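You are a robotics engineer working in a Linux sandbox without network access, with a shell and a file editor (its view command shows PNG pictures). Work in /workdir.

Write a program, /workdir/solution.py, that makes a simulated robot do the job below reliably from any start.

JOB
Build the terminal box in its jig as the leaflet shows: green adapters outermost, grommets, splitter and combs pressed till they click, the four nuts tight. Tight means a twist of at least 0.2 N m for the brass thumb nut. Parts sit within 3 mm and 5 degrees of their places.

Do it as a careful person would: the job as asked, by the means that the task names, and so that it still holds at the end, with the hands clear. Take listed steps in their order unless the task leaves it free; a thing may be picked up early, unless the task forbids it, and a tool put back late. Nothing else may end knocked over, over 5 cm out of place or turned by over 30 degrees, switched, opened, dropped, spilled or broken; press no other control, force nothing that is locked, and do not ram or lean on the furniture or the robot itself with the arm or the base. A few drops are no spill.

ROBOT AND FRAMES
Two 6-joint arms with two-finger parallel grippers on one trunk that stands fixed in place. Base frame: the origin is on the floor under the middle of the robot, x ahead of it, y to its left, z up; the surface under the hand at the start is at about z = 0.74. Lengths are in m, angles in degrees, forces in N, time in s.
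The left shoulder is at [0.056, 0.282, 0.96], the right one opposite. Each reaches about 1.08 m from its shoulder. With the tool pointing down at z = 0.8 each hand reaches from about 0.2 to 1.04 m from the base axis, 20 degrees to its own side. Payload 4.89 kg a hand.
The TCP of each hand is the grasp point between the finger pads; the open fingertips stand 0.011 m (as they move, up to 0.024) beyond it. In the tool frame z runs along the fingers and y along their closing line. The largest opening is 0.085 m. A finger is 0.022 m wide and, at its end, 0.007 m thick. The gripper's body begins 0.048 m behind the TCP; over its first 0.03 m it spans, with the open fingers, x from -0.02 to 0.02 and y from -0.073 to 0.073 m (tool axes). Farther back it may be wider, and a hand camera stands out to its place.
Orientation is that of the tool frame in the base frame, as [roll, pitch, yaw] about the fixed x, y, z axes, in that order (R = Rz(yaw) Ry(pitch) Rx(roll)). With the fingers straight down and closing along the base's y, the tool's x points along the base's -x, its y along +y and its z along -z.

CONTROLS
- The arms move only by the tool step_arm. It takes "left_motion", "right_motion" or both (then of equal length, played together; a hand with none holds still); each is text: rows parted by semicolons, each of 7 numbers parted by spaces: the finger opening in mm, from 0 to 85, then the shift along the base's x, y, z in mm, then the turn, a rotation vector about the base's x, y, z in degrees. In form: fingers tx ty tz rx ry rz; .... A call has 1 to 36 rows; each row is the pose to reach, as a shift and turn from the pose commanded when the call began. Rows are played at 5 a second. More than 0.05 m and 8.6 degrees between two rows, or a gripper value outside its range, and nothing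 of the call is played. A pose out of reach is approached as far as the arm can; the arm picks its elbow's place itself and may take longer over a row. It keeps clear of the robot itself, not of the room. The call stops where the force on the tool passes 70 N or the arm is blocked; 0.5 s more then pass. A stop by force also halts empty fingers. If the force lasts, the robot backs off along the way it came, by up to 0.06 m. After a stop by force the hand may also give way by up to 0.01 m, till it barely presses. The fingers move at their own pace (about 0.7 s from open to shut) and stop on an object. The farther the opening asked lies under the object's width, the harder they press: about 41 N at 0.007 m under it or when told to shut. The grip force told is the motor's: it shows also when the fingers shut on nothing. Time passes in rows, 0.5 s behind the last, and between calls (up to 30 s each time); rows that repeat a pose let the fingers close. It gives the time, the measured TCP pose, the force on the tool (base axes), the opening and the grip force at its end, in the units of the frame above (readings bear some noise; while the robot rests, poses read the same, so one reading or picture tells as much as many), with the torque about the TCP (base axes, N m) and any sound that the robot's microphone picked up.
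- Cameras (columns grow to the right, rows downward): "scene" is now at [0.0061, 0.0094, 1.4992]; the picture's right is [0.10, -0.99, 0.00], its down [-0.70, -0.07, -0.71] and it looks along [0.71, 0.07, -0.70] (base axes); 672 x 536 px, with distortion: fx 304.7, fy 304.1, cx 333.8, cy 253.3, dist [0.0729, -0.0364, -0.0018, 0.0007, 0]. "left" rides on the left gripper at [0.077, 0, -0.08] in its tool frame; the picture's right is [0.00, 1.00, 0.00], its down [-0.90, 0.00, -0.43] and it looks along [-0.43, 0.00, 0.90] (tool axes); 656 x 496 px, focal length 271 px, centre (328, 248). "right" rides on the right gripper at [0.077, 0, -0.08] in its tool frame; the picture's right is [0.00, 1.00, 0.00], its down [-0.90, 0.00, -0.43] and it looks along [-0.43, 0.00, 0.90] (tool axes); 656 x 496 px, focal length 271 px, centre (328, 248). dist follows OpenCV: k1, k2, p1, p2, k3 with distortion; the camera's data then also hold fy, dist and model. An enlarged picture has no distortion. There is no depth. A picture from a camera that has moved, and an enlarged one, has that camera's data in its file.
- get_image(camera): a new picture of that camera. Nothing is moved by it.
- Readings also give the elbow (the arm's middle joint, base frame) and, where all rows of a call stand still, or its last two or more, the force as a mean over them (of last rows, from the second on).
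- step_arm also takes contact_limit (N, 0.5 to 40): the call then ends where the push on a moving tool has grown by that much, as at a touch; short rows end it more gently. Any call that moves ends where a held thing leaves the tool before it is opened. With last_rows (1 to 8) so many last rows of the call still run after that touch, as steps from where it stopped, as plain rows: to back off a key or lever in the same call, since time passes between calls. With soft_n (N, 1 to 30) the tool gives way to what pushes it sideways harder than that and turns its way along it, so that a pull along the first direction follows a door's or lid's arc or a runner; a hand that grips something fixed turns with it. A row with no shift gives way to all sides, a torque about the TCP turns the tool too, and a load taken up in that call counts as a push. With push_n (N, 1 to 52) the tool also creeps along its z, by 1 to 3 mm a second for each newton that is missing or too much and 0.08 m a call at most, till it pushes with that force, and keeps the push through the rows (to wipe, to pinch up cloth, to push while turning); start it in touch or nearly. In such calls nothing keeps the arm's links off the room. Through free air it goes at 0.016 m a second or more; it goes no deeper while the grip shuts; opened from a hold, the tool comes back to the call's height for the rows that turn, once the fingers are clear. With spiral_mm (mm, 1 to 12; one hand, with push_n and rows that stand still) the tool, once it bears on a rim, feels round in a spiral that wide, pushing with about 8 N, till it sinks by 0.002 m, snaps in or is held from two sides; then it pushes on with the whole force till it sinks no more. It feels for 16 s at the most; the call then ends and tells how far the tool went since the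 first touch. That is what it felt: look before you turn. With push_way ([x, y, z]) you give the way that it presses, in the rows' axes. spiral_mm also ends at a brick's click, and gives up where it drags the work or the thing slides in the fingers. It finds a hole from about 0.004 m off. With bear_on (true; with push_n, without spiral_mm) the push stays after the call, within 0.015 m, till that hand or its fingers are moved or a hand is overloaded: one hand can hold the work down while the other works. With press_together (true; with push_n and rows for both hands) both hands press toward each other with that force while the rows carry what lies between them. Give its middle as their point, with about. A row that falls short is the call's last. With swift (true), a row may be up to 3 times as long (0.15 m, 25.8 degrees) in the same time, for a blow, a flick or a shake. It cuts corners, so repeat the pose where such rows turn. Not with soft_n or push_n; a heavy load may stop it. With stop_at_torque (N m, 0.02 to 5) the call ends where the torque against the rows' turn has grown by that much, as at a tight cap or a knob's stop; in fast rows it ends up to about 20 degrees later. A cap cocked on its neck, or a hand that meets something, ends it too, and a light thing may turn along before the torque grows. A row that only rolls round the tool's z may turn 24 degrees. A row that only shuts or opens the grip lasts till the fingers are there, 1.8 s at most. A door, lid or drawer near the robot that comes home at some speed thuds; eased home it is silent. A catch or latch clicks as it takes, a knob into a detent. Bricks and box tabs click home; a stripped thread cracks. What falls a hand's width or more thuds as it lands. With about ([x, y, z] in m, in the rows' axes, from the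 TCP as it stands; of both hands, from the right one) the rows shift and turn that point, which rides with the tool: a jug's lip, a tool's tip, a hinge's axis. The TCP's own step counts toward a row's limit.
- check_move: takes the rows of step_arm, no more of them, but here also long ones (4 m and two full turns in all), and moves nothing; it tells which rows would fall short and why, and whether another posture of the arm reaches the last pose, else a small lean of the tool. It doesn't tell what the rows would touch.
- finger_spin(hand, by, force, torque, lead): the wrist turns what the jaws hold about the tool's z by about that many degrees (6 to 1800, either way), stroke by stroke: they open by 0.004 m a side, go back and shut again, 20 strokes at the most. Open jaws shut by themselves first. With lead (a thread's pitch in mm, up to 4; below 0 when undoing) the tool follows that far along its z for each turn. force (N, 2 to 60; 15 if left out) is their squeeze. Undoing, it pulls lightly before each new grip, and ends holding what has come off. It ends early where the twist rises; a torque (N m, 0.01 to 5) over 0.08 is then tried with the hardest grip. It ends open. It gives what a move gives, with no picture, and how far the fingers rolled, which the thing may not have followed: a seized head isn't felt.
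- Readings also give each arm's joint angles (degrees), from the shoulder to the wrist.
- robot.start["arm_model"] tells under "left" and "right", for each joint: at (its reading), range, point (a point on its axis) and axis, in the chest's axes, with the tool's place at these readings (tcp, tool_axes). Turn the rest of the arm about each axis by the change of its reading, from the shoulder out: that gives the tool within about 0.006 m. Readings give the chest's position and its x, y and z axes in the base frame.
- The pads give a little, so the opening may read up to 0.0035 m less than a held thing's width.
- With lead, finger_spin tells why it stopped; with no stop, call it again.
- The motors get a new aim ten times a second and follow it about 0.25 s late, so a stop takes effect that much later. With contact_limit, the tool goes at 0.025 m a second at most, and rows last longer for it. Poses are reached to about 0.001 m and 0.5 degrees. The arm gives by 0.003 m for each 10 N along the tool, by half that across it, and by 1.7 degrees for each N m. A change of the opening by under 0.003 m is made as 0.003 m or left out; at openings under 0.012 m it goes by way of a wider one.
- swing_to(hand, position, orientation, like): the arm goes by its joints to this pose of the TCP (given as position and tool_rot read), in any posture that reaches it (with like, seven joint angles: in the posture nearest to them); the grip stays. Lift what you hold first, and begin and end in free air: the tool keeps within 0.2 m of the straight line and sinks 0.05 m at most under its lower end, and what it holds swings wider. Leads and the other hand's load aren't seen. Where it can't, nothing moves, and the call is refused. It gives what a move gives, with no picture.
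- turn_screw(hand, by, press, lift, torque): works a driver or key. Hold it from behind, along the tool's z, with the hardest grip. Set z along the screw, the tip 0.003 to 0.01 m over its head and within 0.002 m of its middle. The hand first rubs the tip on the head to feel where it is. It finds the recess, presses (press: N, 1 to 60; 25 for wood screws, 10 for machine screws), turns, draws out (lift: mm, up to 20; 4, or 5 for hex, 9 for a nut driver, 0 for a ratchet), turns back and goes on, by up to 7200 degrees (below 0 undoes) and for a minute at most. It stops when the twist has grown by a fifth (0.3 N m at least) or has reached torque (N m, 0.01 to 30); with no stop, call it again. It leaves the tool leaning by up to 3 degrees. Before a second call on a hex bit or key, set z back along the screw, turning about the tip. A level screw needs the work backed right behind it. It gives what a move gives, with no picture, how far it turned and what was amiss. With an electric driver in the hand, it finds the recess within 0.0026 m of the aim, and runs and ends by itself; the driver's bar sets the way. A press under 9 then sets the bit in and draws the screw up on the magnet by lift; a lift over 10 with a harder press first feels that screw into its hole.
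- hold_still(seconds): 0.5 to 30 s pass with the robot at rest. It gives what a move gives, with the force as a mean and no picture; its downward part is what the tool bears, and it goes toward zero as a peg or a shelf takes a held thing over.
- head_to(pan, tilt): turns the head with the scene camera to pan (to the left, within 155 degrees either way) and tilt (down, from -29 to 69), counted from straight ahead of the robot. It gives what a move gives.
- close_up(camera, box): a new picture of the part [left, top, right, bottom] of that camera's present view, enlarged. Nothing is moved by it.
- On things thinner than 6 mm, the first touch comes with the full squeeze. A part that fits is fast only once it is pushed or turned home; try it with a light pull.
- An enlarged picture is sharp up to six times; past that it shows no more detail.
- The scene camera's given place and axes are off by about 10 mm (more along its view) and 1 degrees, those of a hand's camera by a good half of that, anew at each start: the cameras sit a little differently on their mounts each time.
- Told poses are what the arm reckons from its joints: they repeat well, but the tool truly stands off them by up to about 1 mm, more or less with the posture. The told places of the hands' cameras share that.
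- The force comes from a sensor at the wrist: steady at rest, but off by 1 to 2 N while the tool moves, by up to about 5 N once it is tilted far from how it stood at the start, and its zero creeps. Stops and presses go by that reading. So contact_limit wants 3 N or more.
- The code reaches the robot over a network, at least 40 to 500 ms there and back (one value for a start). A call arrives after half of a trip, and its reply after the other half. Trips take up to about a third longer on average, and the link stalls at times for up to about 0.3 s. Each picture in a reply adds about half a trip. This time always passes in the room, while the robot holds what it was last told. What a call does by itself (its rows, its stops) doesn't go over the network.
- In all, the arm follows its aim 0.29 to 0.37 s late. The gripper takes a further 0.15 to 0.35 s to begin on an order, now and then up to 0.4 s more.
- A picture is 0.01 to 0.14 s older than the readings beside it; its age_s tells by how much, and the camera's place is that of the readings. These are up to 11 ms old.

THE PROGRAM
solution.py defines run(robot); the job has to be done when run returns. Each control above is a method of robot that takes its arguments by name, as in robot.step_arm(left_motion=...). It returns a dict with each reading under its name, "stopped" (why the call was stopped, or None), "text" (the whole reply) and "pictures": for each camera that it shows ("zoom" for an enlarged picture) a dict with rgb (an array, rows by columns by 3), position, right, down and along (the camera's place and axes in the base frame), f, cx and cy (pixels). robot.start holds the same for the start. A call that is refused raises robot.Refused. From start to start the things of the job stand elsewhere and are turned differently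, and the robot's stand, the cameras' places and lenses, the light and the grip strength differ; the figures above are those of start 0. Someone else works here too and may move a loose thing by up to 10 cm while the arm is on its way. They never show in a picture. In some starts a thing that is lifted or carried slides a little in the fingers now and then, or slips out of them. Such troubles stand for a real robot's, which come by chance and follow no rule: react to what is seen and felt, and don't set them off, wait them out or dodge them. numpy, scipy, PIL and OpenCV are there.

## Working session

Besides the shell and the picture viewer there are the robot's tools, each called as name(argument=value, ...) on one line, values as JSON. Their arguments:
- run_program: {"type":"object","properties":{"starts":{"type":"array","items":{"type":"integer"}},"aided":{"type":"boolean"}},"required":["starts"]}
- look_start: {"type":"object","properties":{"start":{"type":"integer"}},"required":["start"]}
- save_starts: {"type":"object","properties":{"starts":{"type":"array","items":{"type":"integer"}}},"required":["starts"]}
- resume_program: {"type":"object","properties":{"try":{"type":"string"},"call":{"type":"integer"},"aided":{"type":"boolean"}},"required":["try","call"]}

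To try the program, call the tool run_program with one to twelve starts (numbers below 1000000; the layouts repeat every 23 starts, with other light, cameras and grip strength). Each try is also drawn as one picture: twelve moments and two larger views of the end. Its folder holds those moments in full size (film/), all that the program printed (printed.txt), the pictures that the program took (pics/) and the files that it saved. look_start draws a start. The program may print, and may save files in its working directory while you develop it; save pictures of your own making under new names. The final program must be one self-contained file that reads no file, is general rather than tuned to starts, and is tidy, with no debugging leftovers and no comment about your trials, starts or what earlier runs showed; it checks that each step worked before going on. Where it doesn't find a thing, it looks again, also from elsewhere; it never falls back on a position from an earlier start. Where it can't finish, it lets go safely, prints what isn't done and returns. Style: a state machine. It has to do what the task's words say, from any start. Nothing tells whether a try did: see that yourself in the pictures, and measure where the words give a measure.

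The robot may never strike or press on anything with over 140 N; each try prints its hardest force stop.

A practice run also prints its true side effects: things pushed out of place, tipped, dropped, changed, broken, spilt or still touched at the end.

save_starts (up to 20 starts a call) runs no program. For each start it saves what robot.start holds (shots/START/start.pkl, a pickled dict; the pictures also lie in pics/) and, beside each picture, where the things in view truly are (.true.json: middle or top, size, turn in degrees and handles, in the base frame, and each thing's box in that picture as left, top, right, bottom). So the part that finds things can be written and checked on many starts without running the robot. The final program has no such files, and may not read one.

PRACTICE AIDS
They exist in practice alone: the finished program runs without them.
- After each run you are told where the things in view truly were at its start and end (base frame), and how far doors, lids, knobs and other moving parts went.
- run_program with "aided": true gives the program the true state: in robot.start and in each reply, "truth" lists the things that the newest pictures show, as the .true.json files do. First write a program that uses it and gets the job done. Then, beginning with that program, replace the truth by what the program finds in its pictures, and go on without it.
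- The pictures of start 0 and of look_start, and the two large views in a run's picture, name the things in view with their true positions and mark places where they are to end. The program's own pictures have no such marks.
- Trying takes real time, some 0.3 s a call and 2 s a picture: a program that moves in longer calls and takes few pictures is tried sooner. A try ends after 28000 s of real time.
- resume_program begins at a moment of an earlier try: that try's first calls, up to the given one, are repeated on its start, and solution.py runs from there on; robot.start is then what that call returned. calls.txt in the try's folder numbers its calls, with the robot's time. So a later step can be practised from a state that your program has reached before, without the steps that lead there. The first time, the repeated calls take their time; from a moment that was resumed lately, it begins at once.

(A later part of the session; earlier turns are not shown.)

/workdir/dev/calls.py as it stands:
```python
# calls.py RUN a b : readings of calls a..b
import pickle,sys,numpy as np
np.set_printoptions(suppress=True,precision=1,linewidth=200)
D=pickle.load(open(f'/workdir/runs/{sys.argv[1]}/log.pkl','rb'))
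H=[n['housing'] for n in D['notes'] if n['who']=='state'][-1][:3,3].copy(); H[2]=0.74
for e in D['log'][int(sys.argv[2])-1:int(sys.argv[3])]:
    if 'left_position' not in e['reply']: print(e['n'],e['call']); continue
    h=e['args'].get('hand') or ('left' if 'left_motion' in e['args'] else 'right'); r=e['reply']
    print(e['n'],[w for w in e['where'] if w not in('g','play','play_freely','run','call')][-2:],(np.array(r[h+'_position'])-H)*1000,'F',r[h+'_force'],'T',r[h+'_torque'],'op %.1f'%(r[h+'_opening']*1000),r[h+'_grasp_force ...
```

run_program(starts=[25,26,27,30,31,34,37,38,39,40,41,42])

```text
start 25: the program ran to its end; ended at 1804 s after 580 calls; force stops 0; side effects: none; picture: runs/014_start25/film.png
truly, at the start (base frame, m): green duplex adapter middle [0.68, -0.125, 0.753], turned 84.0 degrees; blue duplex adapter middle [0.65, 0.072, 0.753], turned 59.0 degrees; blue duplex adapter middle [0.771, -0.235, 0.753], turned -142.0 degrees; green duplex adapter middle [0.84, -0.326, 0.753], turned 69.0 degrees; drying capsule middle [0.745, -0.169, 0.759], turned -104.0 degrees; white splice cassette middle [0.693, 0.618, 0.746], turned 158.0 degrees; yellow splice cassette middle [0.759, 0.333, 0.746], turned -89.0 degrees; cassette lid middle [0.964, 0.21, 0.744], turned -96.0 degrees; rim gasket middle [0.925, -0.138, 0.744], turned 90.0 degrees; housing cover middle [0.899, 0.436, 0.753], turned -92.0 degrees; cable grommet middle [0.712, 0.437, 0.749], turned -154.0 degrees; cable grommet middle [0.682, 0.343, 0.749], turned 62.0 degrees; mini splitter middle [0.756, -0.059, 0.746], turned -98.0 degrees; splice comb middle [0.696, 0.502, 0.744], turned -88.0 degrees; splice comb middle [0.827, 0.609, 0.744], turned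 172.0 degrees; brass thumb nut middle [0.648, 0.528, 0.747], turned -133.0 degrees
truly, at the end (base frame, m): rim gasket middle [0.794, 0.15, 0.786], turned 90.0 degrees; housing cover middle [0.795, 0.151, 0.803], turned 90.0 degrees; brass thumb nut middle [0.875, 0.22, 0.805], turned 172.0 degrees; brass thumb nut middle [0.715, 0.221, 0.805], turned 79.0 degrees; brass thumb nut middle [0.875, 0.08, 0.805], turned 31.0 degrees; brass thumb nut middle [0.715, 0.081, 0.805], turned 43.0 degrees; boot guide middle [0.54, -0.705, 0.754], turned -90.0 degrees

start 26: the program ran to its end; ended at 2296 s after 978 calls; force stops 0; side effects: none; picture: runs/014_start26/film.png
truly, at the start (base frame, m): green duplex adapter middle [0.98, 0.037, 0.753], turned -154.0 degrees; blue duplex adapter middle [0.71, -0.118, 0.753], turned -83.0 degrees; blue duplex adapter middle [0.761, -0.165, 0.753], turned -55.0 degrees; green duplex adapter middle [0.644, -0.009, 0.753], turned 144.0 degrees; drying capsule middle [0.732, -0.018, 0.759], turned -94.0 degrees; white splice cassette middle [0.735, 0.525, 0.746], turned -90.0 degrees; yellow splice cassette middle [0.668, 0.374, 0.746], turned 180.0 degrees; cassette lid middle [0.968, 0.186, 0.744], turned -107.0 degrees; rim gasket middle [0.889, -0.132, 0.744], turned -90.0 degrees; housing cover middle [0.882, 0.499, 0.753], turned -86.0 degrees; cable grommet middle [0.953, 0.334, 0.749], turned 27.0 degrees; cable grommet middle [0.754, 0.347, 0.749], turned 86.0 degrees; mini splitter middle [0.701, -0.068, 0.746], turned 5.0 degrees; splice comb middle [0.739, 0.656, 0.744], turned -16.0 degrees; splice comb middle [0.634, 0.53, 0.744], turned -96.0 degrees; brass thumb nut middle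 [0.628, 0.078, 0.747], turned 24.0 degrees
truly, at the end (base frame, m): rim gasket middle [0.796, 0.15, 0.786], turned -90.0 degrees; housing cover middle [0.796, 0.15, 0.803], turned 90.0 degrees; brass thumb nut middle [0.876, 0.08, 0.807], turned 47.0 degrees; brass thumb nut middle [0.715, 0.22, 0.807], turned 15.0 degrees; brass thumb nut middle [0.716, 0.08, 0.807], turned 132.0 degrees; brass thumb nut middle [0.66, 0.119, 0.752], turned 39.0 degrees; boot guide middle [0.54, -0.705, 0.754], turned -90.0 degrees
Not done: the nut isn't built in.
Not done: 4 of the nuts may not be tight.

start 27: the program ran to its end; ended at 1910 s after 577 calls; force stops 0; side effects: none; picture: runs/014_start27/film.png
truly, at the start (base frame, m): green duplex adapter middle [0.8, -0.271, 0.753], turned 80.0 degrees; blue duplex adapter middle [0.632, -0.136, 0.753], turned -178.0 degrees; blue duplex adapter middle [0.648, -0.046, 0.753], turned 104.0 degrees; green duplex adapter middle [0.797, -0.176, 0.753], turned -111.0 degrees; drying capsule middle [0.691, -0.166, 0.759], turned -116.0 degrees; white splice cassette middle [0.68, 0.597, 0.746], turned 59.0 degrees; yellow splice cassette middle [0.759, 0.327, 0.746], turned -75.0 degrees; cassette lid middle [0.954, 0.123, 0.744], turned 73.0 degrees; rim gasket middle [0.954, -0.231, 0.744], turned 138.0 degrees; housing cover middle [0.902, 0.528, 0.753], turned -83.0 degrees; cable grommet middle [0.716, -0.07, 0.749], turned 24.0 degrees; cable grommet middle [0.673, 0.105, 0.749], turned 175.0 degrees; mini splitter middle [0.936, -0.012, 0.746], turned 0.0 degrees; splice comb middle [0.838, 0.368, 0.744], turned 8.0 degrees; splice comb middle [0.638, 0.453, 0.744], turned -123.0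 degrees; brass thumb nut middle [0.623, 0.047, 0.747], turned -12.0 degrees
truly, at the end (base frame, m): rim gasket middle [0.795, 0.1, 0.786], turned 90.0 degrees; housing cover middle [0.795, 0.101, 0.803], turned 90.0 degrees; brass thumb nut middle [0.875, 0.03, 0.805], turned -32.0 degrees; brass thumb nut middle [0.715, 0.031, 0.805], turned -107.0 degrees; brass thumb nut middle [0.875, 0.17, 0.805], turned -155.0 degrees; brass thumb nut middle [0.715, 0.171, 0.805], turned -62.0 degrees; boot guide middle [0.54, -0.755, 0.754], turned -90.0 degrees

start 30: the program ran to its end; ended at 1938 s after 605 calls; force stops 0; side effects: none; picture: runs/014_start30/film.png
truly, at the start (base frame, m): green duplex adapter middle [0.95, 0.07, 0.753], turned -161.0 degrees; blue duplex adapter middle [0.804, 0.005, 0.753], turned 62.0 degrees; blue duplex adapter middle [0.812, -0.182, 0.753], turned 147.0 degrees; green duplex adapter middle [0.658, -0.006, 0.753], turned -161.0 degrees; drying capsule middle [0.673, -0.162, 0.759], turned -114.0 degrees; white splice cassette middle [0.694, 0.559, 0.746], turned -94.0 degrees; yellow splice cassette middle [0.787, 0.403, 0.746], turned -82.0 degrees; cassette lid middle [0.947, 0.254, 0.744], turned -101.0 degrees; rim gasket middle [0.937, -0.107, 0.744], turned 85.0 degrees; housing cover middle [0.982, 0.566, 0.753], turned -178.0 degrees; cable grommet middle [0.72, 0.465, 0.749], turned -163.0 degrees; cable grommet middle [0.771, 0.712, 0.749], turned -32.0 degrees; mini splitter middle [0.68, -0.109, 0.746], turned 19.0 degrees; splice comb middle [0.78, 0.599, 0.744], turned 156.0 degrees; splice comb middle [0.689, 0.386, 0.744], turned 93.0 degrees; brass thumb nut middle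 [0.589, 0.061, 0.747], turned 67.0 degrees
truly, at the end (base frame, m): rim gasket middle [0.795, 0.2, 0.786], turned 90.0 degrees; housing cover middle [0.795, 0.201, 0.803], turned 90.0 degrees; brass thumb nut middle [0.875, 0.269, 0.805], turned 74.0 degrees; brass thumb nut middle [0.715, 0.13, 0.805], turned -154.0 degrees; brass thumb nut middle [0.715, 0.27, 0.805], turned 7.0 degrees; brass thumb nut middle [0.875, 0.129, 0.805], turned 129.0 degrees; boot guide middle [0.54, -0.655, 0.754], turned -90.0 degrees; polishing plate middle [0.555, -0.815, 0.787], turned -78.0 degrees

start 31: the program ran to its end; ended at 2067 s after 677 calls; force stops 1, the hardest at 70 N; side effects: none; picture: runs/014_start31/film.png
truly, at the start (base frame, m): green duplex adapter middle [0.722, 0.018, 0.753], turned 99.0 degrees; blue duplex adapter middle [0.891, -0.302, 0.753], turned 41.0 degrees; blue duplex adapter middle [0.808, -0.088, 0.753], turned -23.0 degrees; green duplex adapter middle [0.971, 0.193, 0.753], turned -63.0 degrees; drying capsule middle [0.854, -0.001, 0.759], turned -81.0 degrees; white splice cassette middle [0.783, 0.562, 0.746], turned -78.0 degrees; yellow splice cassette middle [0.741, 0.401, 0.746], turned -84.0 degrees; cassette lid middle [1.0, 0.052, 0.744], turned -71.0 degrees; rim gasket middle [1.036, -0.178, 0.744], turned 104.0 degrees; housing cover middle [0.946, 0.54, 0.753], turned 98.0 degrees; cable grommet middle [0.96, 0.376, 0.749], turned 139.0 degrees; cable grommet middle [0.674, 0.34, 0.749], turned 35.0 degrees; mini splitter middle [0.693, 0.273, 0.746], turned 140.0 degrees; splice comb middle [0.831, 0.718, 0.744], turned -44.0 degrees; splice comb middle [0.674, 0.631, 0.744],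 turned -157.0 degrees; brass thumb nut middle [0.677, 0.15, 0.747], turned -129.0 degrees
truly, at the end (base frame, m): rim gasket middle [0.845, 0.2, 0.786], turned 90.0 degrees; housing cover middle [0.846, 0.201, 0.803], turned -90.0 degrees; brass thumb nut middle [0.925, 0.13, 0.805], turned -151.0 degrees; brass thumb nut middle [0.925, 0.27, 0.805], turned 39.0 degrees; brass thumb nut middle [0.765, 0.131, 0.805], turned -132.0 degrees; brass thumb nut middle [0.765, 0.271, 0.805], turned 114.0 degrees; boot guide middle [0.59, -0.655, 0.754], turned -90.0 degrees; polishing plate middle [0.605, -0.815, 0.787], turned -78.0 degrees

start 34: the program ran to its end; ended at 2035 s after 639 calls; force stops 0; side effects: none; picture: runs/014_start34/film.png
truly, at the start (base frame, m): green duplex adapter middle [0.856, -0.254, 0.753], turned -68.0 degrees; blue duplex adapter middle [0.656, 0.038, 0.753], turned 91.0 degrees; blue duplex adapter middle [0.812, 0.048, 0.753], turned -103.0 degrees; green duplex adapter middle [0.875, -0.124, 0.753], turned -166.0 degrees; drying capsule middle [0.783, -0.112, 0.759], turned 133.0 degrees; white splice cassette middle [0.734, 0.717, 0.746], turned 19.0 degrees; yellow splice cassette middle [0.787, 0.489, 0.746], turned -92.0 degrees; cassette lid middle [1.041, 0.19, 0.744], turned 112.0 degrees; rim gasket middle [0.977, -0.028, 0.744], turned -89.0 degrees; housing cover middle [0.972, 0.545, 0.753], turned -1.0 degrees; cable grommet middle [0.671, 0.49, 0.749], turned 56.0 degrees; cable grommet middle [0.836, 0.395, 0.749], turned 104.0 degrees; mini splitter middle [0.736, -0.053, 0.746], turned -24.0 degrees; splice comb middle [0.753, 0.635, 0.744], turned -25.0 degrees; splice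 comb middle [0.691, 0.412, 0.744], turned 105.0 degrees; brass thumb nut middle [0.709, 0.339, 0.747], turned -29.0 degrees
truly, at the end (base frame, m): rim gasket middle [0.845, 0.249, 0.786], turned 90.0 degrees; housing cover middle [0.845, 0.25, 0.803], turned -90.0 degrees; brass thumb nut middle [0.765, 0.32, 0.805], turned -70.0 degrees; brass thumb nut middle [0.925, 0.179, 0.805], turned -89.0 degrees; brass thumb nut middle [0.765, 0.18, 0.805], turned 59.0 degrees; brass thumb nut middle [0.925, 0.319, 0.805], turned 74.0 degrees; boot guide middle [0.59, -0.605, 0.754], turned -90.0 degrees; polishing plate middle [0.605, -0.765, 0.787], turned -78.0 degrees

start 37: the program ran to its end; ended at 2045 s after 649 calls; force stops 0; side effects: none; picture: runs/014_start37/film.png
truly, at the start (base frame, m): green duplex adapter middle [0.82, 0.03, 0.753], turned 160.0 degrees; blue duplex adapter middle [0.864, -0.046, 0.753], turned 49.0 degrees; blue duplex adapter middle [0.735, -0.028, 0.753], turned 8.0 degrees; green duplex adapter middle [0.928, -0.047, 0.753], turned -177.0 degrees; drying capsule middle [0.633, -0.213, 0.759], turned -38.0 degrees; white splice cassette middle [0.68, 0.694, 0.746], turned 31.0 degrees; yellow splice cassette middle [0.748, 0.416, 0.746], turned -89.0 degrees; cassette lid middle [0.986, 0.199, 0.744], turned 83.0 degrees; rim gasket middle [0.861, -0.191, 0.744], turned -88.0 degrees; housing cover middle [0.912, 0.474, 0.753], turned -93.0 degrees; cable grommet middle [0.673, 0.478, 0.749], turned -104.0 degrees; cable grommet middle [0.67, 0.131, 0.749], turned 151.0 degrees; mini splitter middle [0.908, 0.072, 0.746], turned 37.0 degrees; splice comb middle [0.613, 0.344, 0.744],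 turned -100.0 degrees; splice comb middle [0.64, 0.563, 0.744], turned -84.0 degrees; brass thumb nut middle [0.651, 0.407, 0.747], turned -54.0 degrees
truly, at the end (base frame, m): rim gasket middle [0.794, 0.2, 0.786], turned 90.0 degrees; housing cover middle [0.795, 0.201, 0.803], turned 90.0 degrees; brass thumb nut middle [0.875, 0.13, 0.805], turned -80.0 degrees; brass thumb nut middle [0.715, 0.271, 0.805], turned 38.0 degrees; brass thumb nut middle [0.715, 0.131, 0.805], turned -167.0 degrees; brass thumb nut middle [0.875, 0.27, 0.805], turned -158.0 degrees; boot guide middle [0.54, -0.655, 0.754], turned -90.0 degrees; polishing plate middle [0.555, -0.815, 0.787], turned -78.0 degrees

start 38: the program ran to its end; ended at 2032 s after 668 calls; force stops 0; side effects: none; picture: runs/014_start38/film.png
truly, at the start (base frame, m): green duplex adapter middle [0.803, -0.141, 0.753], turned 62.0 degrees; blue duplex adapter middle [0.624, 0.184, 0.753], turned -18.0 degrees; blue duplex adapter middle [0.725, 0.041, 0.753], turned -40.0 degrees; green duplex adapter middle [0.694, -0.266, 0.753], turned -169.0 degrees; drying capsule middle [0.852, -0.076, 0.759], turned 140.0 degrees; white splice cassette middle [0.721, 0.667, 0.746], turned -170.0 degrees; yellow splice cassette middle [0.735, 0.391, 0.746], turned 78.0 degrees; cassette lid middle [0.963, 0.129, 0.744], turned -95.0 degrees; rim gasket middle [1.005, -0.163, 0.744], turned 140.0 degrees; housing cover middle [0.897, 0.425, 0.753], turned 1.0 degrees; cable grommet middle [0.94, 0.286, 0.749], turned -10.0 degrees; cable grommet middle [0.643, 0.425, 0.749], turned -89.0 degrees; mini splitter middle [0.69, -0.143, 0.746], turned 8.0 degrees; splice comb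 middle [0.85, 0.574, 0.744], turned -82.0 degrees; splice comb middle [0.717, 0.482, 0.744], turned -3.0 degrees; brass thumb nut middle [0.631, 0.48, 0.747], turned -77.0 degrees
truly, at the end (base frame, m): rim gasket middle [0.796, 0.199, 0.786], turned 90.0 degrees; housing cover middle [0.795, 0.2, 0.803], turned -90.0 degrees; brass thumb nut middle [0.875, 0.269, 0.805], turned -126.0 degrees; brass thumb nut middle [0.715, 0.27, 0.805], turned 79.0 degrees; brass thumb nut middle [0.715, 0.13, 0.805], turned 160.0 degrees; brass thumb nut middle [0.875, 0.129, 0.805], turned 156.0 degrees; boot guide middle [0.54, -0.655, 0.754], turned -90.0 degrees; polishing plate middle [0.555, -0.815, 0.787], turned -78.0 degrees

start 39: the program ran to its end; ended at 1774 s after 567 calls; force stops 0; side effects: none; picture: runs/014_start39/film.png
truly, at the start (base frame, m): green duplex adapter middle [0.807, -0.012, 0.753], turned -165.0 degrees; blue duplex adapter middle [0.738, -0.014, 0.753], turned 105.0 degrees; blue duplex adapter middle [0.658, -0.073, 0.753], turned 15.0 degrees; green duplex adapter middle [0.781, -0.126, 0.753], turned -52.0 degrees; drying capsule middle [0.59, 0.039, 0.759], turned -79.0 degrees; white splice cassette middle [0.652, 0.655, 0.746], turned -21.0 degrees; yellow splice cassette middle [0.73, 0.405, 0.746], turned -99.0 degrees; cassette lid middle [0.943, 0.222, 0.744], turned -97.0 degrees; rim gasket middle [0.986, -0.117, 0.744], turned -92.0 degrees; housing cover middle [0.885, 0.49, 0.753], turned -90.0 degrees; cable grommet middle [0.761, 0.568, 0.749], turned -31.0 degrees; cable grommet middle [0.664, 0.546, 0.749], turned -77.0 degrees; mini splitter middle [0.814, -0.29, 0.746], turned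 -159.0 degrees; splice comb middle [0.639, 0.229, 0.744], turned 78.0 degrees; splice comb middle [0.629, 0.442, 0.744], turned 43.0 degrees; brass thumb nut middle [0.864, 0.344, 0.747], turned 103.0 degrees
truly, at the end (base frame, m): rim gasket middle [0.794, 0.2, 0.786], turned -90.0 degrees; housing cover middle [0.795, 0.2, 0.803], turned 90.0 degrees; brass thumb nut middle [0.875, 0.13, 0.805], turned -8.0 degrees; brass thumb nut middle [0.875, 0.27, 0.805], turned -126.0 degrees; brass thumb nut middle [0.715, 0.131, 0.805], turned 62.0 degrees; brass thumb nut middle [0.715, 0.271, 0.805], turned 113.0 degrees; boot guide middle [0.54, -0.655, 0.754], turned -90.0 degrees; polishing plate middle [0.555, -0.815, 0.787], turned -78.0 degrees

start 40: the program ran to its end; ended at 1834 s after 595 calls; force stops 0; side effects: none; picture: runs/014_start40/film.png
truly, at the start (base frame, m): green duplex adapter middle [0.919, 0.203, 0.753], turned 118.0 degrees; blue duplex adapter middle [0.776, -0.205, 0.753], turned -97.0 degrees; blue duplex adapter middle [0.648, -0.217, 0.753], turned -126.0 degrees; green duplex adapter middle [0.787, -0.07, 0.753], turned -102.0 degrees; drying capsule middle [0.785, -0.391, 0.759], turned -22.0 degrees; white splice cassette middle [0.638, 0.447, 0.746], turned -89.0 degrees; yellow splice cassette middle [0.733, 0.368, 0.746], turned 90.0 degrees; cassette lid middle [0.939, 0.089, 0.744], turned -81.0 degrees; rim gasket middle [0.961, -0.26, 0.744], turned 90.0 degrees; housing cover middle [0.896, 0.385, 0.753], turned -83.0 degrees; cable grommet middle [0.665, 0.095, 0.749], turned -8.0 degrees; cable grommet middle [0.656, 0.161, 0.749], turned 161.0 degrees; mini splitter middle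 [0.848, -0.105, 0.746], turned 13.0 degrees; splice comb middle [0.719, 0.489, 0.744], turned -3.0 degrees; splice comb middle [0.932, 0.528, 0.744], turned 0.0 degrees; brass thumb nut middle [0.636, 0.234, 0.747], turned -156.0 degrees
truly, at the end (base frame, m): rim gasket middle [0.795, 0.101, 0.786], turned 90.0 degrees; housing cover middle [0.795, 0.101, 0.803], turned -90.0 degrees; brass thumb nut middle [0.875, 0.03, 0.805], turned 152.0 degrees; brass thumb nut middle [0.715, 0.031, 0.805], turned -167.0 degrees; brass thumb nut middle [0.715, 0.171, 0.805], turned 77.0 degrees; brass thumb nut middle [0.875, 0.17, 0.805], turned -30.0 degrees; boot guide middle [0.54, -0.755, 0.754], turned -90.0 degrees

start 41: the program ran to its end; ended at 1871 s after 579 calls; force stops 0; side effects: none; picture: runs/014_start41/film.png
truly, at the start (base frame, m): green duplex adapter middle [0.669, -0.16, 0.753], turned -128.0 degrees; blue duplex adapter middle [0.702, -0.071, 0.753], turned 151.0 degrees; blue duplex adapter middle [0.639, -0.051, 0.753], turned 114.0 degrees; green duplex adapter middle [0.853, -0.019, 0.753], turned -98.0 degrees; drying capsule middle [0.72, -0.31, 0.759], turned 178.0 degrees; white splice cassette middle [0.634, 0.668, 0.746], turned -125.0 degrees; yellow splice cassette middle [0.765, 0.395, 0.746], turned -63.0 degrees; cassette lid middle [0.966, 0.271, 0.744], turned -113.0 degrees; rim gasket middle [0.93, -0.172, 0.744], turned 153.0 degrees; housing cover middle [0.951, 0.576, 0.753], turned 83.0 degrees; cable grommet middle [0.618, 0.164, 0.749], turned -174.0 degrees; cable grommet middle [0.886, 0.388, 0.749], turned 82.0 degrees; mini splitter middle [0.656, 0.088, 0.746], turned 41.0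 degrees; splice comb middle [0.657, 0.567, 0.744], turned 5.0 degrees; splice comb middle [0.742, 0.666, 0.744], turned -41.0 degrees; brass thumb nut middle [0.65, 0.392, 0.747], turned 155.0 degrees
truly, at the end (base frame, m): rim gasket middle [0.794, 0.201, 0.786], turned 90.0 degrees; housing cover middle [0.795, 0.201, 0.803], turned -90.0 degrees; brass thumb nut middle [0.875, 0.269, 0.805], turned 134.0 degrees; brass thumb nut middle [0.875, 0.129, 0.805], turned 42.0 degrees; brass thumb nut middle [0.715, 0.13, 0.805], turned -73.0 degrees; brass thumb nut middle [0.715, 0.27, 0.805], turned 144.0 degrees; boot guide middle [0.54, -0.655, 0.754], turned -90.0 degrees; polishing plate middle [0.555, -0.815, 0.787], turned -78.0 degrees

start 42: the program ran to its end; ended at 1855 s after 616 calls; force stops 0; side effects: none; picture: runs/014_start42/film.png
truly, at the start (base frame, m): green duplex adapter middle [0.623, -0.015, 0.753], turned -97.0 degrees; blue duplex adapter middle [0.673, -0.024, 0.753], turned -66.0 degrees; blue duplex adapter middle [0.697, -0.147, 0.753], turned 26.0 degrees; green duplex adapter middle [0.641, -0.094, 0.753], turned 122.0 degrees; drying capsule middle [0.629, -0.216, 0.759], turned 27.0 degrees; white splice cassette middle [0.763, 0.587, 0.746], turned -115.0 degrees; yellow splice cassette middle [0.782, 0.285, 0.746], turned 24.0 degrees; cassette lid middle [0.965, 0.234, 0.744], turned -5.0 degrees; rim gasket middle [0.943, -0.166, 0.744], turned 89.0 degrees; housing cover middle [1.02, 0.473, 0.753], turned -40.0 degrees; cable grommet middle [0.832, 0.369, 0.749], turned 124.0 degrees; cable grommet middle [0.746, 0.373, 0.749], turned 71.0 degrees; mini splitter middle [0.771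, -0.128, 0.746], turned 64.0 degrees; splice comb middle [0.661, 0.51, 0.744], turned 81.0 degrees; splice comb middle [0.827, 0.449, 0.744], turned -165.0 degrees; brass thumb nut middle [0.952, 0.08, 0.747], turned 143.0 degrees
truly, at the end (base frame, m): rim gasket middle [0.795, 0.101, 0.786], turned 90.0 degrees; housing cover middle [0.795, 0.101, 0.803], turned -90.0 degrees; brass thumb nut middle [0.715, 0.031, 0.805], turned 83.0 degrees; brass thumb nut middle [0.875, 0.03, 0.805], turned -8.0 degrees; brass thumb nut middle [0.875, 0.17, 0.805], turned -104.0 degrees; brass thumb nut middle [0.715, 0.171, 0.805], turned -130.0 degrees; boot guide middle [0.54, -0.755, 0.754], turned -90.0 degrees
```

```bash
cd /workdir && python3 dev/sum.py -t 014 | cut -c1-700
```

```text
== 014_start25
[200] green ada l  A101(65) p80 STA A149(78) p82 h70 sh15.4 h73 SPIRAL sh0.8 = 84 z0.8
[271] splitter l  A62(68) p01 !![226]isn't where!! RET[227] A109(70) p80 STA A41(61) p73 h70 sh1.3 sh1.0 P P<snap> = 73 z-2.1 tilt3
   T 746! T 730! T 725! T 720! T 0! T 7! T 0! T 20! LEA[578]
   +17 plain
== 014_start26
[182] blue adap l  A160(82) p01 !![157]isn't where!! RET[158] A170(82) p83 h81 sh0.2 = 83 z0.3
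[509] nut l  A100(81) p83 !![479]has slipped!! RET[481] A89(79) p84 h82 sh5.6 1060 380 = 82 z1.3
 nut l  A50(76) p76 STA A54(78) p77 STA A46(75) p45 STA A53(76) p77 STA A56(78) p79 STA A57(78) p80 STA A51(76) p77 STA A52(74) p77 STA A57(77) p79 STA A59(78) p76 STA A57(76) p77 STA A55(77) p74 STA A56(78) p78 STA A58(75) p74 STA A57(78) p80 !![770]the fingers met something on their way to the nut!! RET[771] A61(80) p79 !![784]isn't between!! LOC[785] new1 F[794]{0.26 propped [100 -37 36] tilt 81 gap -4.5} F[800]{0.72 flat [ 33 -135 12] tilt 90 gap 30.0} A65(75) p65 !![808]the fingers met something on their way to the nut!! LOC[809] new0 F[817]{0.74 flat [ 33 -135 12] tilt 90 gap 30.0} A63(74) p68 STA A59(79) p78 !![839]the fingers met something on their way to the nut!! RET[840] A60(79) p
   +16 plain
   2 Not done: the nut isn't built in.
== 014_start27
[114] grommet l  A67(69) A63(66) p04 !![70]isn't where!! RET[71] A124(74) p85 STA A123(86) p80 h71 sh0.9 sh1.4 P P<snap> = 81 z-0.4
[271] splitter l  SEA[224] A66(59) p67 STA A101(74) p84 h70(-0.1 3.1 0) sh1.8 sh1.2 P P<snap> = 7 z-2.1 tilt3
[399] lid l  A300(93) p82 !![374]isn't between!! RET[375] A309(94) p75 h88 sh0.1 = 93 z0.3
[494] nut l  A86(79) p84 h77 sh10.9 h76 SPIRAL sh6.7 1040 400 = 85 z1.8
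   T 748! T 702! T 728! T 722! T 19! T 8! T 0! T 0! LEA[575]
   +15 plain
== 014_start30
[113] grommet l  A135(63)* p0 !![70]isn't where!! RET[71] A60(67) p70 STA A99(85) p82 h64 sh1.5 sh0.9 P P<snap> = 77 z-0.6
   T 760! T 719! T 719! T 734! T 7! T 0! T 18! T 0! LEA[603]
   +18 plain
== 014_start31
[87] grommet l  A96(72) p02 !![26]isn't where!! RET[27] A121(68) p57 STA A82(72) p77 STA A79(80) p74 h64 sh23.1 h67 P sh1.1 sh1.1 P<snap> = 75 z-0.5
[469] lid l  A177(73) p88 STA !![430]has slipped!! RET[432] A265(89) p80 STA A213(84) p67 h74 sh0.2 = 88 z1.3
[619] nut l  A104(80) p78 STA<thud> !![590]has slipped!! RET[592] A96(76) p79 h78 sh6.0 1060 380 = 69 z1.9
   T 759! T 719! T 719! T 738! T 19! T 7! T 27! T 0! LEA[675]
   +16 plain
== 014_start34
   T 739! T 723! T 723! T 739! T 27! T 9! T 16! T 0! LEA[637]
   +19 plain
== 014_start37
[220] blue adap l  A116(71) p80 STA A137(75) p01 !![179]isn't where!! RET[180] A108(68) p85 STA A140(76) p86 h80 sh-0.0 = 88 z-0.1
[339] splitter l  A147(79) p83 STA A170(73) p73 STA A162(70)** p80 h70 sh1.1 sh1.0 P P<snap> = 69 z-2.3 tilt5
   T 737! T 746! T 746! T 736! T 8! T 0! T 0! T 20! LEA[647]
   +17 plain
== 014_start38
[334] white cas l  A626(92) p85 !![308]has slipped!! RET[310] A660(94) p90 h86 sh0.2 = 92 z-0.0
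[421] comb l  A180(89) p01 !![392]isn't where!! RET[393] A178(90) p93 h80 sh-0.1 sh2.1 P P<snap> = 9 z0.5
[475] lid l  A376(89) A376(89) p92 STA A235(82) p88 !![451]has slipped!! RET[453] A301(93) p83 h81 sh-0.1 = 9 z0.6
   T 764! T 723! T 749! T 713! T 0! T 1! T 1! T 20! LEA[666]
   +16 plain
== 014_start39
[165] blue adap l  A83(58) p81 h77 sh15.0 h82 SPIRAL sh0.2 = 86 z1.1
[188] green ada l  A180(85) p82 h76 sh15.6 h79 SPIRAL sh0.5 = 87 z0.5
[258] splitter l  A135(68) p74 STA A49(67) p74 h70 sh5.6 h65 SPIRAL sh1.2 sh0.8 P P<snap> = 71 z-2.9 tilt3
[393] lid l  A289(92) p84 !![368]has slipped!! RET[370] A283(91) p82 h80 sh0.0 = 92 z0.7
   T 740! T 720! T 745! T 735! T 26! T 0! T 0! T 20! LEA[565]
   +15 plain
== 014_start40
[141] grommet l  A122(72) p60 STA A158(75) p59 !![82]the fingers met something on their way to the grommet!! RET[83] A246(87) p59 STA A142(72) p65 STA A127(88) p89 h66 sh1.2 sh0.8 P P<snap> = 8 z-0.4
[290] splitter l  A139(71) p73 STA A106(68)* p84 h70 sh0.8 sh0.7 P P<snap> = 73 z-2.5 tilt3
   T 771! T 700! T 726! T 720! T 0! T 8! T 0! T 0! LEA[593]
   +17 plain
== 014_start41
   T 747! T 721! T 721! T 736! T 7! T 0! T 0! T 0! LEA[577]
   +19 plain
== 014_start42
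[73] grommet l  !![11]the right camera's place is in doubt!! A86(74) p53 STA A125(86) p86 h70 sh0.6 sh1.3 P P<snap> = 72 z-0.1
[114] grommet l  A161(67)* p57 STA A105(81) p82 h69 sh1.1 sh1.3 P<snap> = 76 z0.3
[280] splitter l  A261(70)* p70 STA A121(66) p74 STA A98(73) p78 h67 sh0.7 sh0.8 P P<snap> = 66 z-2.3 tilt5
   T 746! T 726! T 726! T 721! T 27! T 21! T 26! T 0! LEA[614]
   +16 plain
```

```bash
cd /workdir && export OMP_NUM_THREADS=1 OPENBLAS_NUM_THREADS=1 && awk -F'[][]' '$2>=555 && $2<=610' runs/014_start26/trace.txt | cut -c1-170 | head -32; awk -F'[][]' '$2>=575 && $2<=595' runs/014_start31/trace.txt | cut -c1-250; python3 dev/calls.py 014_start31 582 591 | cut -c1-220; python3 dev/showm.py 014 s0.45 c4 fit 26:565,567,580,582,595,597,794,800
```

```text
[555]     finger_spin ['hand', 'by', 'force', 'lead'] z 87.9 F [0.6, 0.0, 0.2] op 36.3 fingers rolled: 1040.0 strokes: 7
[556]     finger_spin ['hand', 'by', 'force', 'lead'] z 87.4 F [1.9, -0.6, -0.7] op 37.3 fingers rolled: 400.0 strokes: 4
[556] CHECK nut left t=1393
[559]      fit_seated [-0.3  0.4  1.1 -0.3 -0.3  0. ] ev 57 sup 0.67 204
[560]     plan left stage [681.31 158.53] -> [673.85 157.75] tilt 14 roll 66->78 w 15.0 op 22.0 cpu 0.9
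[560] AIM nut left t=1397
[563]     sup 50(76) -44(31) -45(31) -46(32)
[563]     plan left stage [680.41 158.42] -> [672.96 157.51] tilt 14 roll 65->77 w 15.0 op 22.0 cpu 1.5
[563] PICK nut left t=1402
[565]      fit_loose [ 0.1  0.   0.2  0.   0.  -0. ] ev 71 sup [0.74 0.76] 229
[570] STAGE nut left t=1416
[574]     plan left stage [680.41 158.42] -> [672.96 157.51] tilt 14 roll 65->77 w 15.0 op 22.0 cpu 0.9
[574] AIM nut left t=1427
[577]     sup 54(78) -36(30) -42(31) -44(29)
[577]     plan left stage [680.47 158.36] -> [673.02 157.46] tilt 14 roll 66->77 w 15.0 op 22.0 cpu 1.5
[577] PICK nut left t=1430
[579]      fit_loose [ 0.1  0.1  0.1  0.   0.  -0.1] ev 80 sup [0.75 0.77] 229
[584] STAGE nut left t=1445
[588]     plan left stage [680.47 158.36] -> [673.57 161.3 ] tilt 14 roll 77->96 w 15.0 op 22.0 cpu 0.8
[588] AIM nut left t=1456
[591]     sup 46(75) -35(35) -40(33) -61(27)
[591]     plan left stage [682.43 139.69] -> [674.98 138.82] tilt 15 roll 64->76 w 15.0 op 22.0 cpu 1.7
[591] PICK nut left t=1460
[593]      fit_loose [0.  0.  0.  0.  0.  0.1] ev 3 sup [0.76 0.45] 264
[599] STAGE nut left t=1476
[603]     plan left stage [682.43 139.69] -> [674.98 138.82] tilt 15 roll 64->76 w 15.0 op 22.0 cpu 1.1
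[603] AIM nut left t=1487
[606]     sup 53(76) -36(34) -48(30) -49(28)
[606]     plan left stage [684.6  121.01] -> [652.16 120.08] tilt 14 roll 62->73 w 15.0 op 22.0 cpu 2.8
[606] PICK nut left t=1491
[608]      fit_loose [0.1 0.1 0.  0.  0.  0.1] ev 99 sup [0.76 0.77] 228
[577]      fit_seated [ 0.3  0.1  2.3 -0.   0.3  0. ] ev 119 sup 0.84 201
[578]     plan left stage [1024.53  291.47] -> [924.53 366.47] tilt 20 roll 31->37 w 24.6 op 36.6 cpu 0.2
[578] AIM nut left t=1382
[581]     sup 104(80) -28(38) -42(33) -45(33)
[581]     plan left stage [1024.82  290.76] -> [924.82 365.76] tilt 20 roll 31->37 w 24.6 op 36.6 cpu 1.5
[581] PICK nut left t=1386
[583]      fit_loose [ 0.1 -0.  -0.2  0.   0.   0. ] ev 193 sup [0.81 0.78] 373
[589] STAGE nut left t=1400
[590]     step_arm [] z 89.2 F [-0.5, -1.7, 1.6] op 17.3 heard: thud stops so far: 1, the hardest at 70 N stopped in row 7 (left hand): the held thing left the tool
[590] MISHAP the nut has slipped out of the fingers
[590] RECOVER nut left t=1403
[592] RETRACE nut left t=1405
[594]     plan left final [964.61 338.62] -> [764.89 130.02] tilt 0 roll 3->-12 w 24.6 op 36.6 cpu 0.0
[594] AIM nut left t=1409
582 ['travel', 'move'] [172.9  95.3  44.7] F [-0.6, -1.5, 2.0] T [0.25, 0.01, 0.09] op 37.1 0.0   {'stops so far': '1, the hardest at 70 N'}
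583 close_up
584 ['pick', 'move'] [172.9  95.   44.7] F [-0.3, -1.7, 1.5] T [0.27, 0.03, 0.08] op 37.1 0.1   {'stops so far': '1, the hardest at 70 N'}
585 ['_noted_lower', 'lower'] [172.7  94.7  28. ] F [-0.8, -1.3, 1.8] T [0.22, -0.02, 0.07] op 37.1 0.1   {'stops so far': '1, the hardest at 70 N'}
586 ['pick', 'move'] [172.6  94.7  29.2] F [-0.7, -1.8, 1.4] T [0.27, -0.02, 0.09] op 37.1 0.0   {'stops so far': '1, the hardest at 70 N'}
587 ['pick', 'move'] [173.8  95.3  28.3] F [-0.2, -2.1, 1.4] T [0.31, 0.04, 0.1] op 37.1 0.1   {'stops so far': '1, the hardest at 70 N'}
588 ['pick', 'fingers'] [173.8  95.2  28.4] F [-0.6, -1.4, 1.4] T [0.22, -0.02, 0.08] op 24.8 38.7   {'stops so far': '1, the hardest at 70 N'}
589 ['pick', 'rise'] [173.7  95.1  44.1] F [-0.6, -1.3, -0.3] T [0.17, -0.06, 0.06] op 24.8 38.7   {'stops so far': '1, the hardest at 70 N'}
590 ['travel', 'move'] [ 72.7 169.6  89.2] F [-0.5, -1.7, 1.6] T [0.26, 0.02, 0.09] op 17.3 0.1 the held thing left the tool; the commanded pose is now the  thud {'stops so far': '1, the hardest at 70 N'}
591 ['recover', 'fingers'] [ 72.7 169.4  89.3] F [-0.7, -1.6, 1.3] T [0.25, -0.03, 0.08] op 16.8 0.1   {'stops so far': '1, the hardest at 70 N'}
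```

View /workdir/v/a.png

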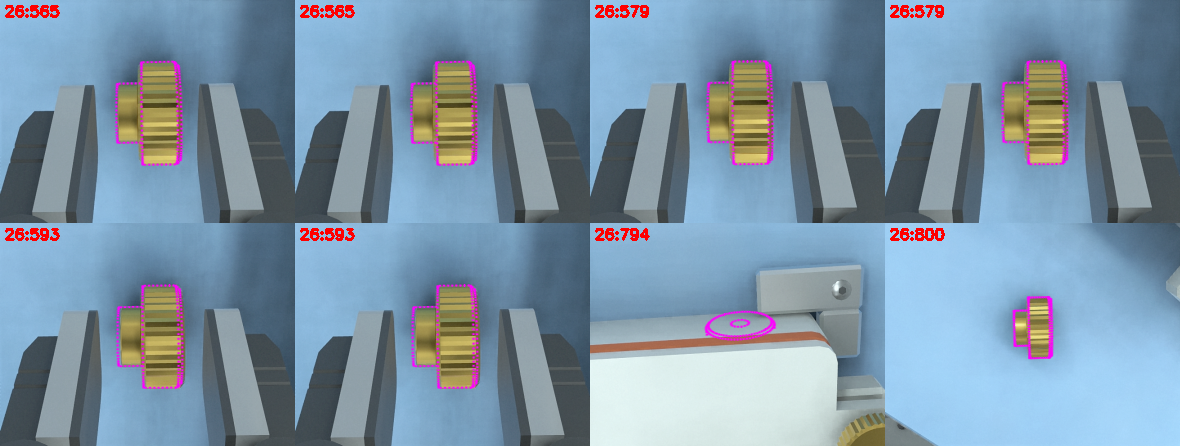

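```bash
cd /workdir && export OMP_NUM_THREADS=1 OPENBLAS_NUM_THREADS=1 && grep -n -m1 -B12 -A8 "stops so far" runs/014_start31/trace.txt | cut -c1-220; n=$(grep -m1 "stops so far" runs/014_start31/trace.txt | awk -F'[][]' '{print $2}'); python3 dev/calls.py 014_start31 $((n-8)) $((n+6)) | cut -c1-200
```

```text
36-[64]      fit_loose [-0.  -0.1  0.2  0.   0.   0.1] ev 93 sup [0.76 0.74] 316
37-[69] INSERT grommet left t=213
38-[71]      fit_housing [-0.   0.1  0.4  0.   0.  -0. ] ev 913 sup 0.53 3760
39-[72]      fit_held= [-0.1  0.2  0.   0.2 -0.  -0.4] 0.64 cpu 0
40-[74]     step_arm ['contact_limit'] z 71.3 F [0.0, 0.1, 1.1] op 17.9 stopped in row 9 (left hand): touch
41-[74]     short 23.14 [0.0, 0.1, 1.1]
42-[75]      fit_held= [-0.   0.2  0.   0.2 -0.  -0.4] 0.67 cpu 0
43-[76]     step_arm ['push_n'] z 49.3 F [-3.5, 0.1, 13.0] op 17.9 
44-[77]     short 1.10 [-3.7, 0.1, 15.0]
45-[78] PRESS grommet left t=228
46-[82]     step_arm ['contact_limit'] z 66.8 F [-0.2, -0.4, 0.9] op 0.0 stopped in row 4 (left hand): touch
47-[82]     short 1.16 [-0.2, -0.4, 0.9]
48:[83]     step_arm ['push_n'] z 65.6 F [0.7, -0.2, 0.9] op 0.0 heard: snap stops so far: 1, the hardest at 70 N stopped in row 10 (left hand): the force on the tool passed its limit at 70 N (the readings are from after
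49-[83] CHECK grommet left t=238
50-[86]      fit_seated [-0.2 -0.3 -0.5  0.1 -0.1 -0.6] ev 79 sup 0.75 157
51-[87]     plan left stage [673.71 339.61] -> [673.71 339.61] tilt 45 roll -17->-33 w 28.0 op 40.0 cpu 0.0
52-[87] AIM grommet left t=243
53-[90]     sup 72(67) 7(54) -43(34) -44(34)
54-[90]     plan left stage [673.49 339.91] -> [673.49 339.91] tilt 45 roll 148->163 w 28.0 op 40.0 cpu 3.5
55-[90] PICK grommet left t=246
56-[92]      fit_loose [-0.  -0.1  0.2  0.   0.   0. ] ev 102 sup [0.66 0.7 ] 308
75 close_up
76 ['insert', 'push'] [-27.7  99.2  49.3] F [-3.5, 0.1, 13.0] T [0.05, 0.01, 0.02] op 17.9 26.3   
77 ['_noted_lower', 'lower'] [-27.6  99.2  49.3] F [-3.7, 0.1, 15.0] T [0.07, 0.08, 0.02] op 17.9 27.1   
78 ['release', 'fingers'] [-27.6  99.2  49.5] F [0.1, -0.2, 0.3] T [0.04, 0.02, 0.0] op 22.1 0.0   
79 ['press', 'rise'] [-27.4  99.1  70.6] F [0.3, -0.3, -0.4] T [0.05, 0.04, -0.01] op 22.1 0.0   
80 ['press', 'fingers'] [-27.4  99.2  70.8] F [-0.3, -0.3, -0.4] T [0.05, -0.04, -0.02] op 0.0 31.4   
81 ['press', 'move'] [-28.3  99.7  72.8] F [0.1, -1.0, 0.0] T [0.13, 0.02, -0.01] op 0.0 32.4   
82 ['_noted_lower', 'lower'] [-27.8  99.7  66.8] F [-0.2, -0.4, 0.9] T [0.07, 0.0, 0.0] op 0.0 31.8 the force on the tool changed by as much as was asked; the c  
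83 ['press', 'push'] [-27.9  99.7  65.6] F [0.7, -0.2, 0.9] T [0.08, 0.02, 0.0] op 0.0 29.7 the force on the tool passed its limit at 70 N (the readings snap {'stops so far': '1, the hardest at 70 N'}
84 ['check', 'rise'] [-27.3 100.1 109.2] F [0.1, 0.1, -0.8] T [-0.01, 0.02, -0.02] op 0.0 31.8   {'stops so far': '1, the hardest at 70 N'}
85 ['travel', 'move'] [  8.8  44.2 147.6] F [0.1, 0.0, 0.1] T [0.0, 0.03, 0.0] op 85.1 0.0   {'stops so far': '1, the hardest at 70 N'}
86 close_up
87 get_image
88 ['travel', 'move'] [-139.4  144.9  106.4] F [0.8, -0.4, 0.1] T [0.07, 0.11, -0.02] op 85.1 0.0   {'stops so far': '1, the hardest at 70 N'}
89 get_image
```

```bash
cd /workdir && export OMP_NUM_THREADS=1 OPENBLAS_NUM_THREADS=1 && python3 dev/calls.py 014_start27 368 376 | cut -c1-160;  awk -F'[][]' '$2>=62 && $2<=90' runs/014_start40/trace.txt | cut -c1-170; python3 dev/calls.py 014_start40 80 83 | cut -c1-160; python3 dev/near.py 014_start40 82
```

```text
368 ['travel', 'move'] [158.5  30.   34.7] F [0.1, 1.8, -2.1] T [-0.35, -0.03, 0.0] op 80.5 0.0   
369 close_up
370 ['pick', 'move'] [158.4  29.9  34.8] F [0.0, 1.6, -2.0] T [-0.33, -0.05, 0.0] op 80.5 0.1   
371 ['_noted_lower', 'lower'] [158.5  30.6  22.2] F [0.6, 1.7, -2.4] T [-0.34, 0.02, -0.05] op 80.5 0.1   
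372 ['pick', 'move'] [158.4  30.6  23.2] F [0.9, 1.3, -2.9] T [-0.33, 0.06, -0.05] op 80.5 0.1   
373 ['pick', 'fingers'] [157.5  30.6  31.2] F [1.6, 1.2, -0.7] T [-0.24, 0.15, -0.06] op 48.1 0.2 the held thing left the tool; the commanded pose is now the   
374 ['release', 'fingers'] [157.5  30.5  30.2] F [0.4, 1.5, -2.3] T [-0.3, 0.01, -0.02] op 80.0 0.1   
375 ['recover', 'rise'] [158.2  30.4  99.2] F [1.3, 1.4, -3.1] T [-0.33, 0.13, -0.09] op 80.0 0.1   
376 ['travel', 'move'] [129.2  42.8 189.6] F [-0.5, 2.4, -0.3] T [-0.34, -0.12, -0.07] op 84.9 0.0   
[64]     sup 122(72) 19(56) -25(41) -40(32)
[64]     plan left stage [655.6  161.55] -> [644.03 159.36] tilt 0 roll 7->-22 w 28.0 op 40.0 cpu 4.4
[64] PICK grommet left t=180
[66]      fit_loose [ 0.1  0.1 -0.4  0.   0.  -0.1] ev 126 sup [0.68 0.6 ] 571
[71] STAGE grommet left t=196
[75]     plan left stage [655.6  161.55] -> [655.6  161.55] tilt 45 roll -12->-23 w 28.0 op 40.0 cpu 0.2
[75] AIM grommet left t=207
[78]     sup 158(75) 158(75) 28(63) 2(50)
[78]     plan left stage [655.71 161.63] -> [655.71 161.63] tilt 44 roll -12->-23 w 28.0 op 40.0 cpu 3.9
[78] PICK grommet left t=210
[80]      fit_loose [ 0.3 -0.1 -0.7  0.   0.   0.1] ev 152 sup [0.73 0.59] 516
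[82]     step_arm ['contact_limit'] z 41.2 F [0.6, 1.9, 2.0] op 39.7 stopped in row 6 (left hand): touch
[82] MISHAP the fingers met something on their way to the grommet
[82] RECOVER grommet left t=221
[83] RETRACE grommet left t=224
[85]     plan left stage [653.85 162.2 ] -> [653.85 162.2 ] tilt 45 roll 44->40 w 18.0 op 30.0 cpu 0.4
[85] AIM grommet left t=228
[88]     sup 246(87) 112(71) 3(45) -7(43)
[88]     plan left stage [655.59 161.37] -> [651.69 150.26] tilt 0 roll -22->-82 w 28.0 op 40.0 cpu 4.0
[88] PICK grommet left t=235
[90]      fit_loose [-0.   0.1  0.2  0.   0.  -0.1] ev 284 sup [0.86 0.59] 620
80 close_up
81 ['pick', 'move'] [-122.5   64.1   46.8] F [1.5, 2.6, 0.9] T [-0.21, 0.05, 0.27] op 39.7 0.0   
82 ['_noted_lower', 'lower'] [-122.5   63.8   41.2] F [0.6, 1.9, 2.0] T [-0.15, -0.03, 0.21] op 39.7 0.0 the force on the tool changed by as much as was asked; 
83 ['recover', 'rise'] [-122.4   64.   108. ] F [0.9, 2.7, -0.7] T [-0.27, 0.16, 0.27] op 39.7 0.0   
82 left tcp in housing [ -64. -122.   41.] z [ 0.12 -0.69 -0.71] x [ 0.13 -0.7   0.7 ] op 40 low 19.3
    housing 8.4 hand pt [-61. -24. -80.] at [-58. -20.  55.]
    jig 26.8 hand pt [-14.  34. -13.] at [-100. -110.   41.]
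    grommet 9.8 hand pt [-61.  -3. -80.] at [-79. -24.  55.]
    ~nut 32.8 hand pt [-6. 34. 13.] at [ -96. -134.   28.]
    ~grommet 5.9 hand pt [-11.  20.  14.] at [ -84. -128.   24.]
    wrist [[-94.0, 46.0, 213.0], [-102.0, -26.0, 282.0], [-235.0, -11.0, 282.0]]
```

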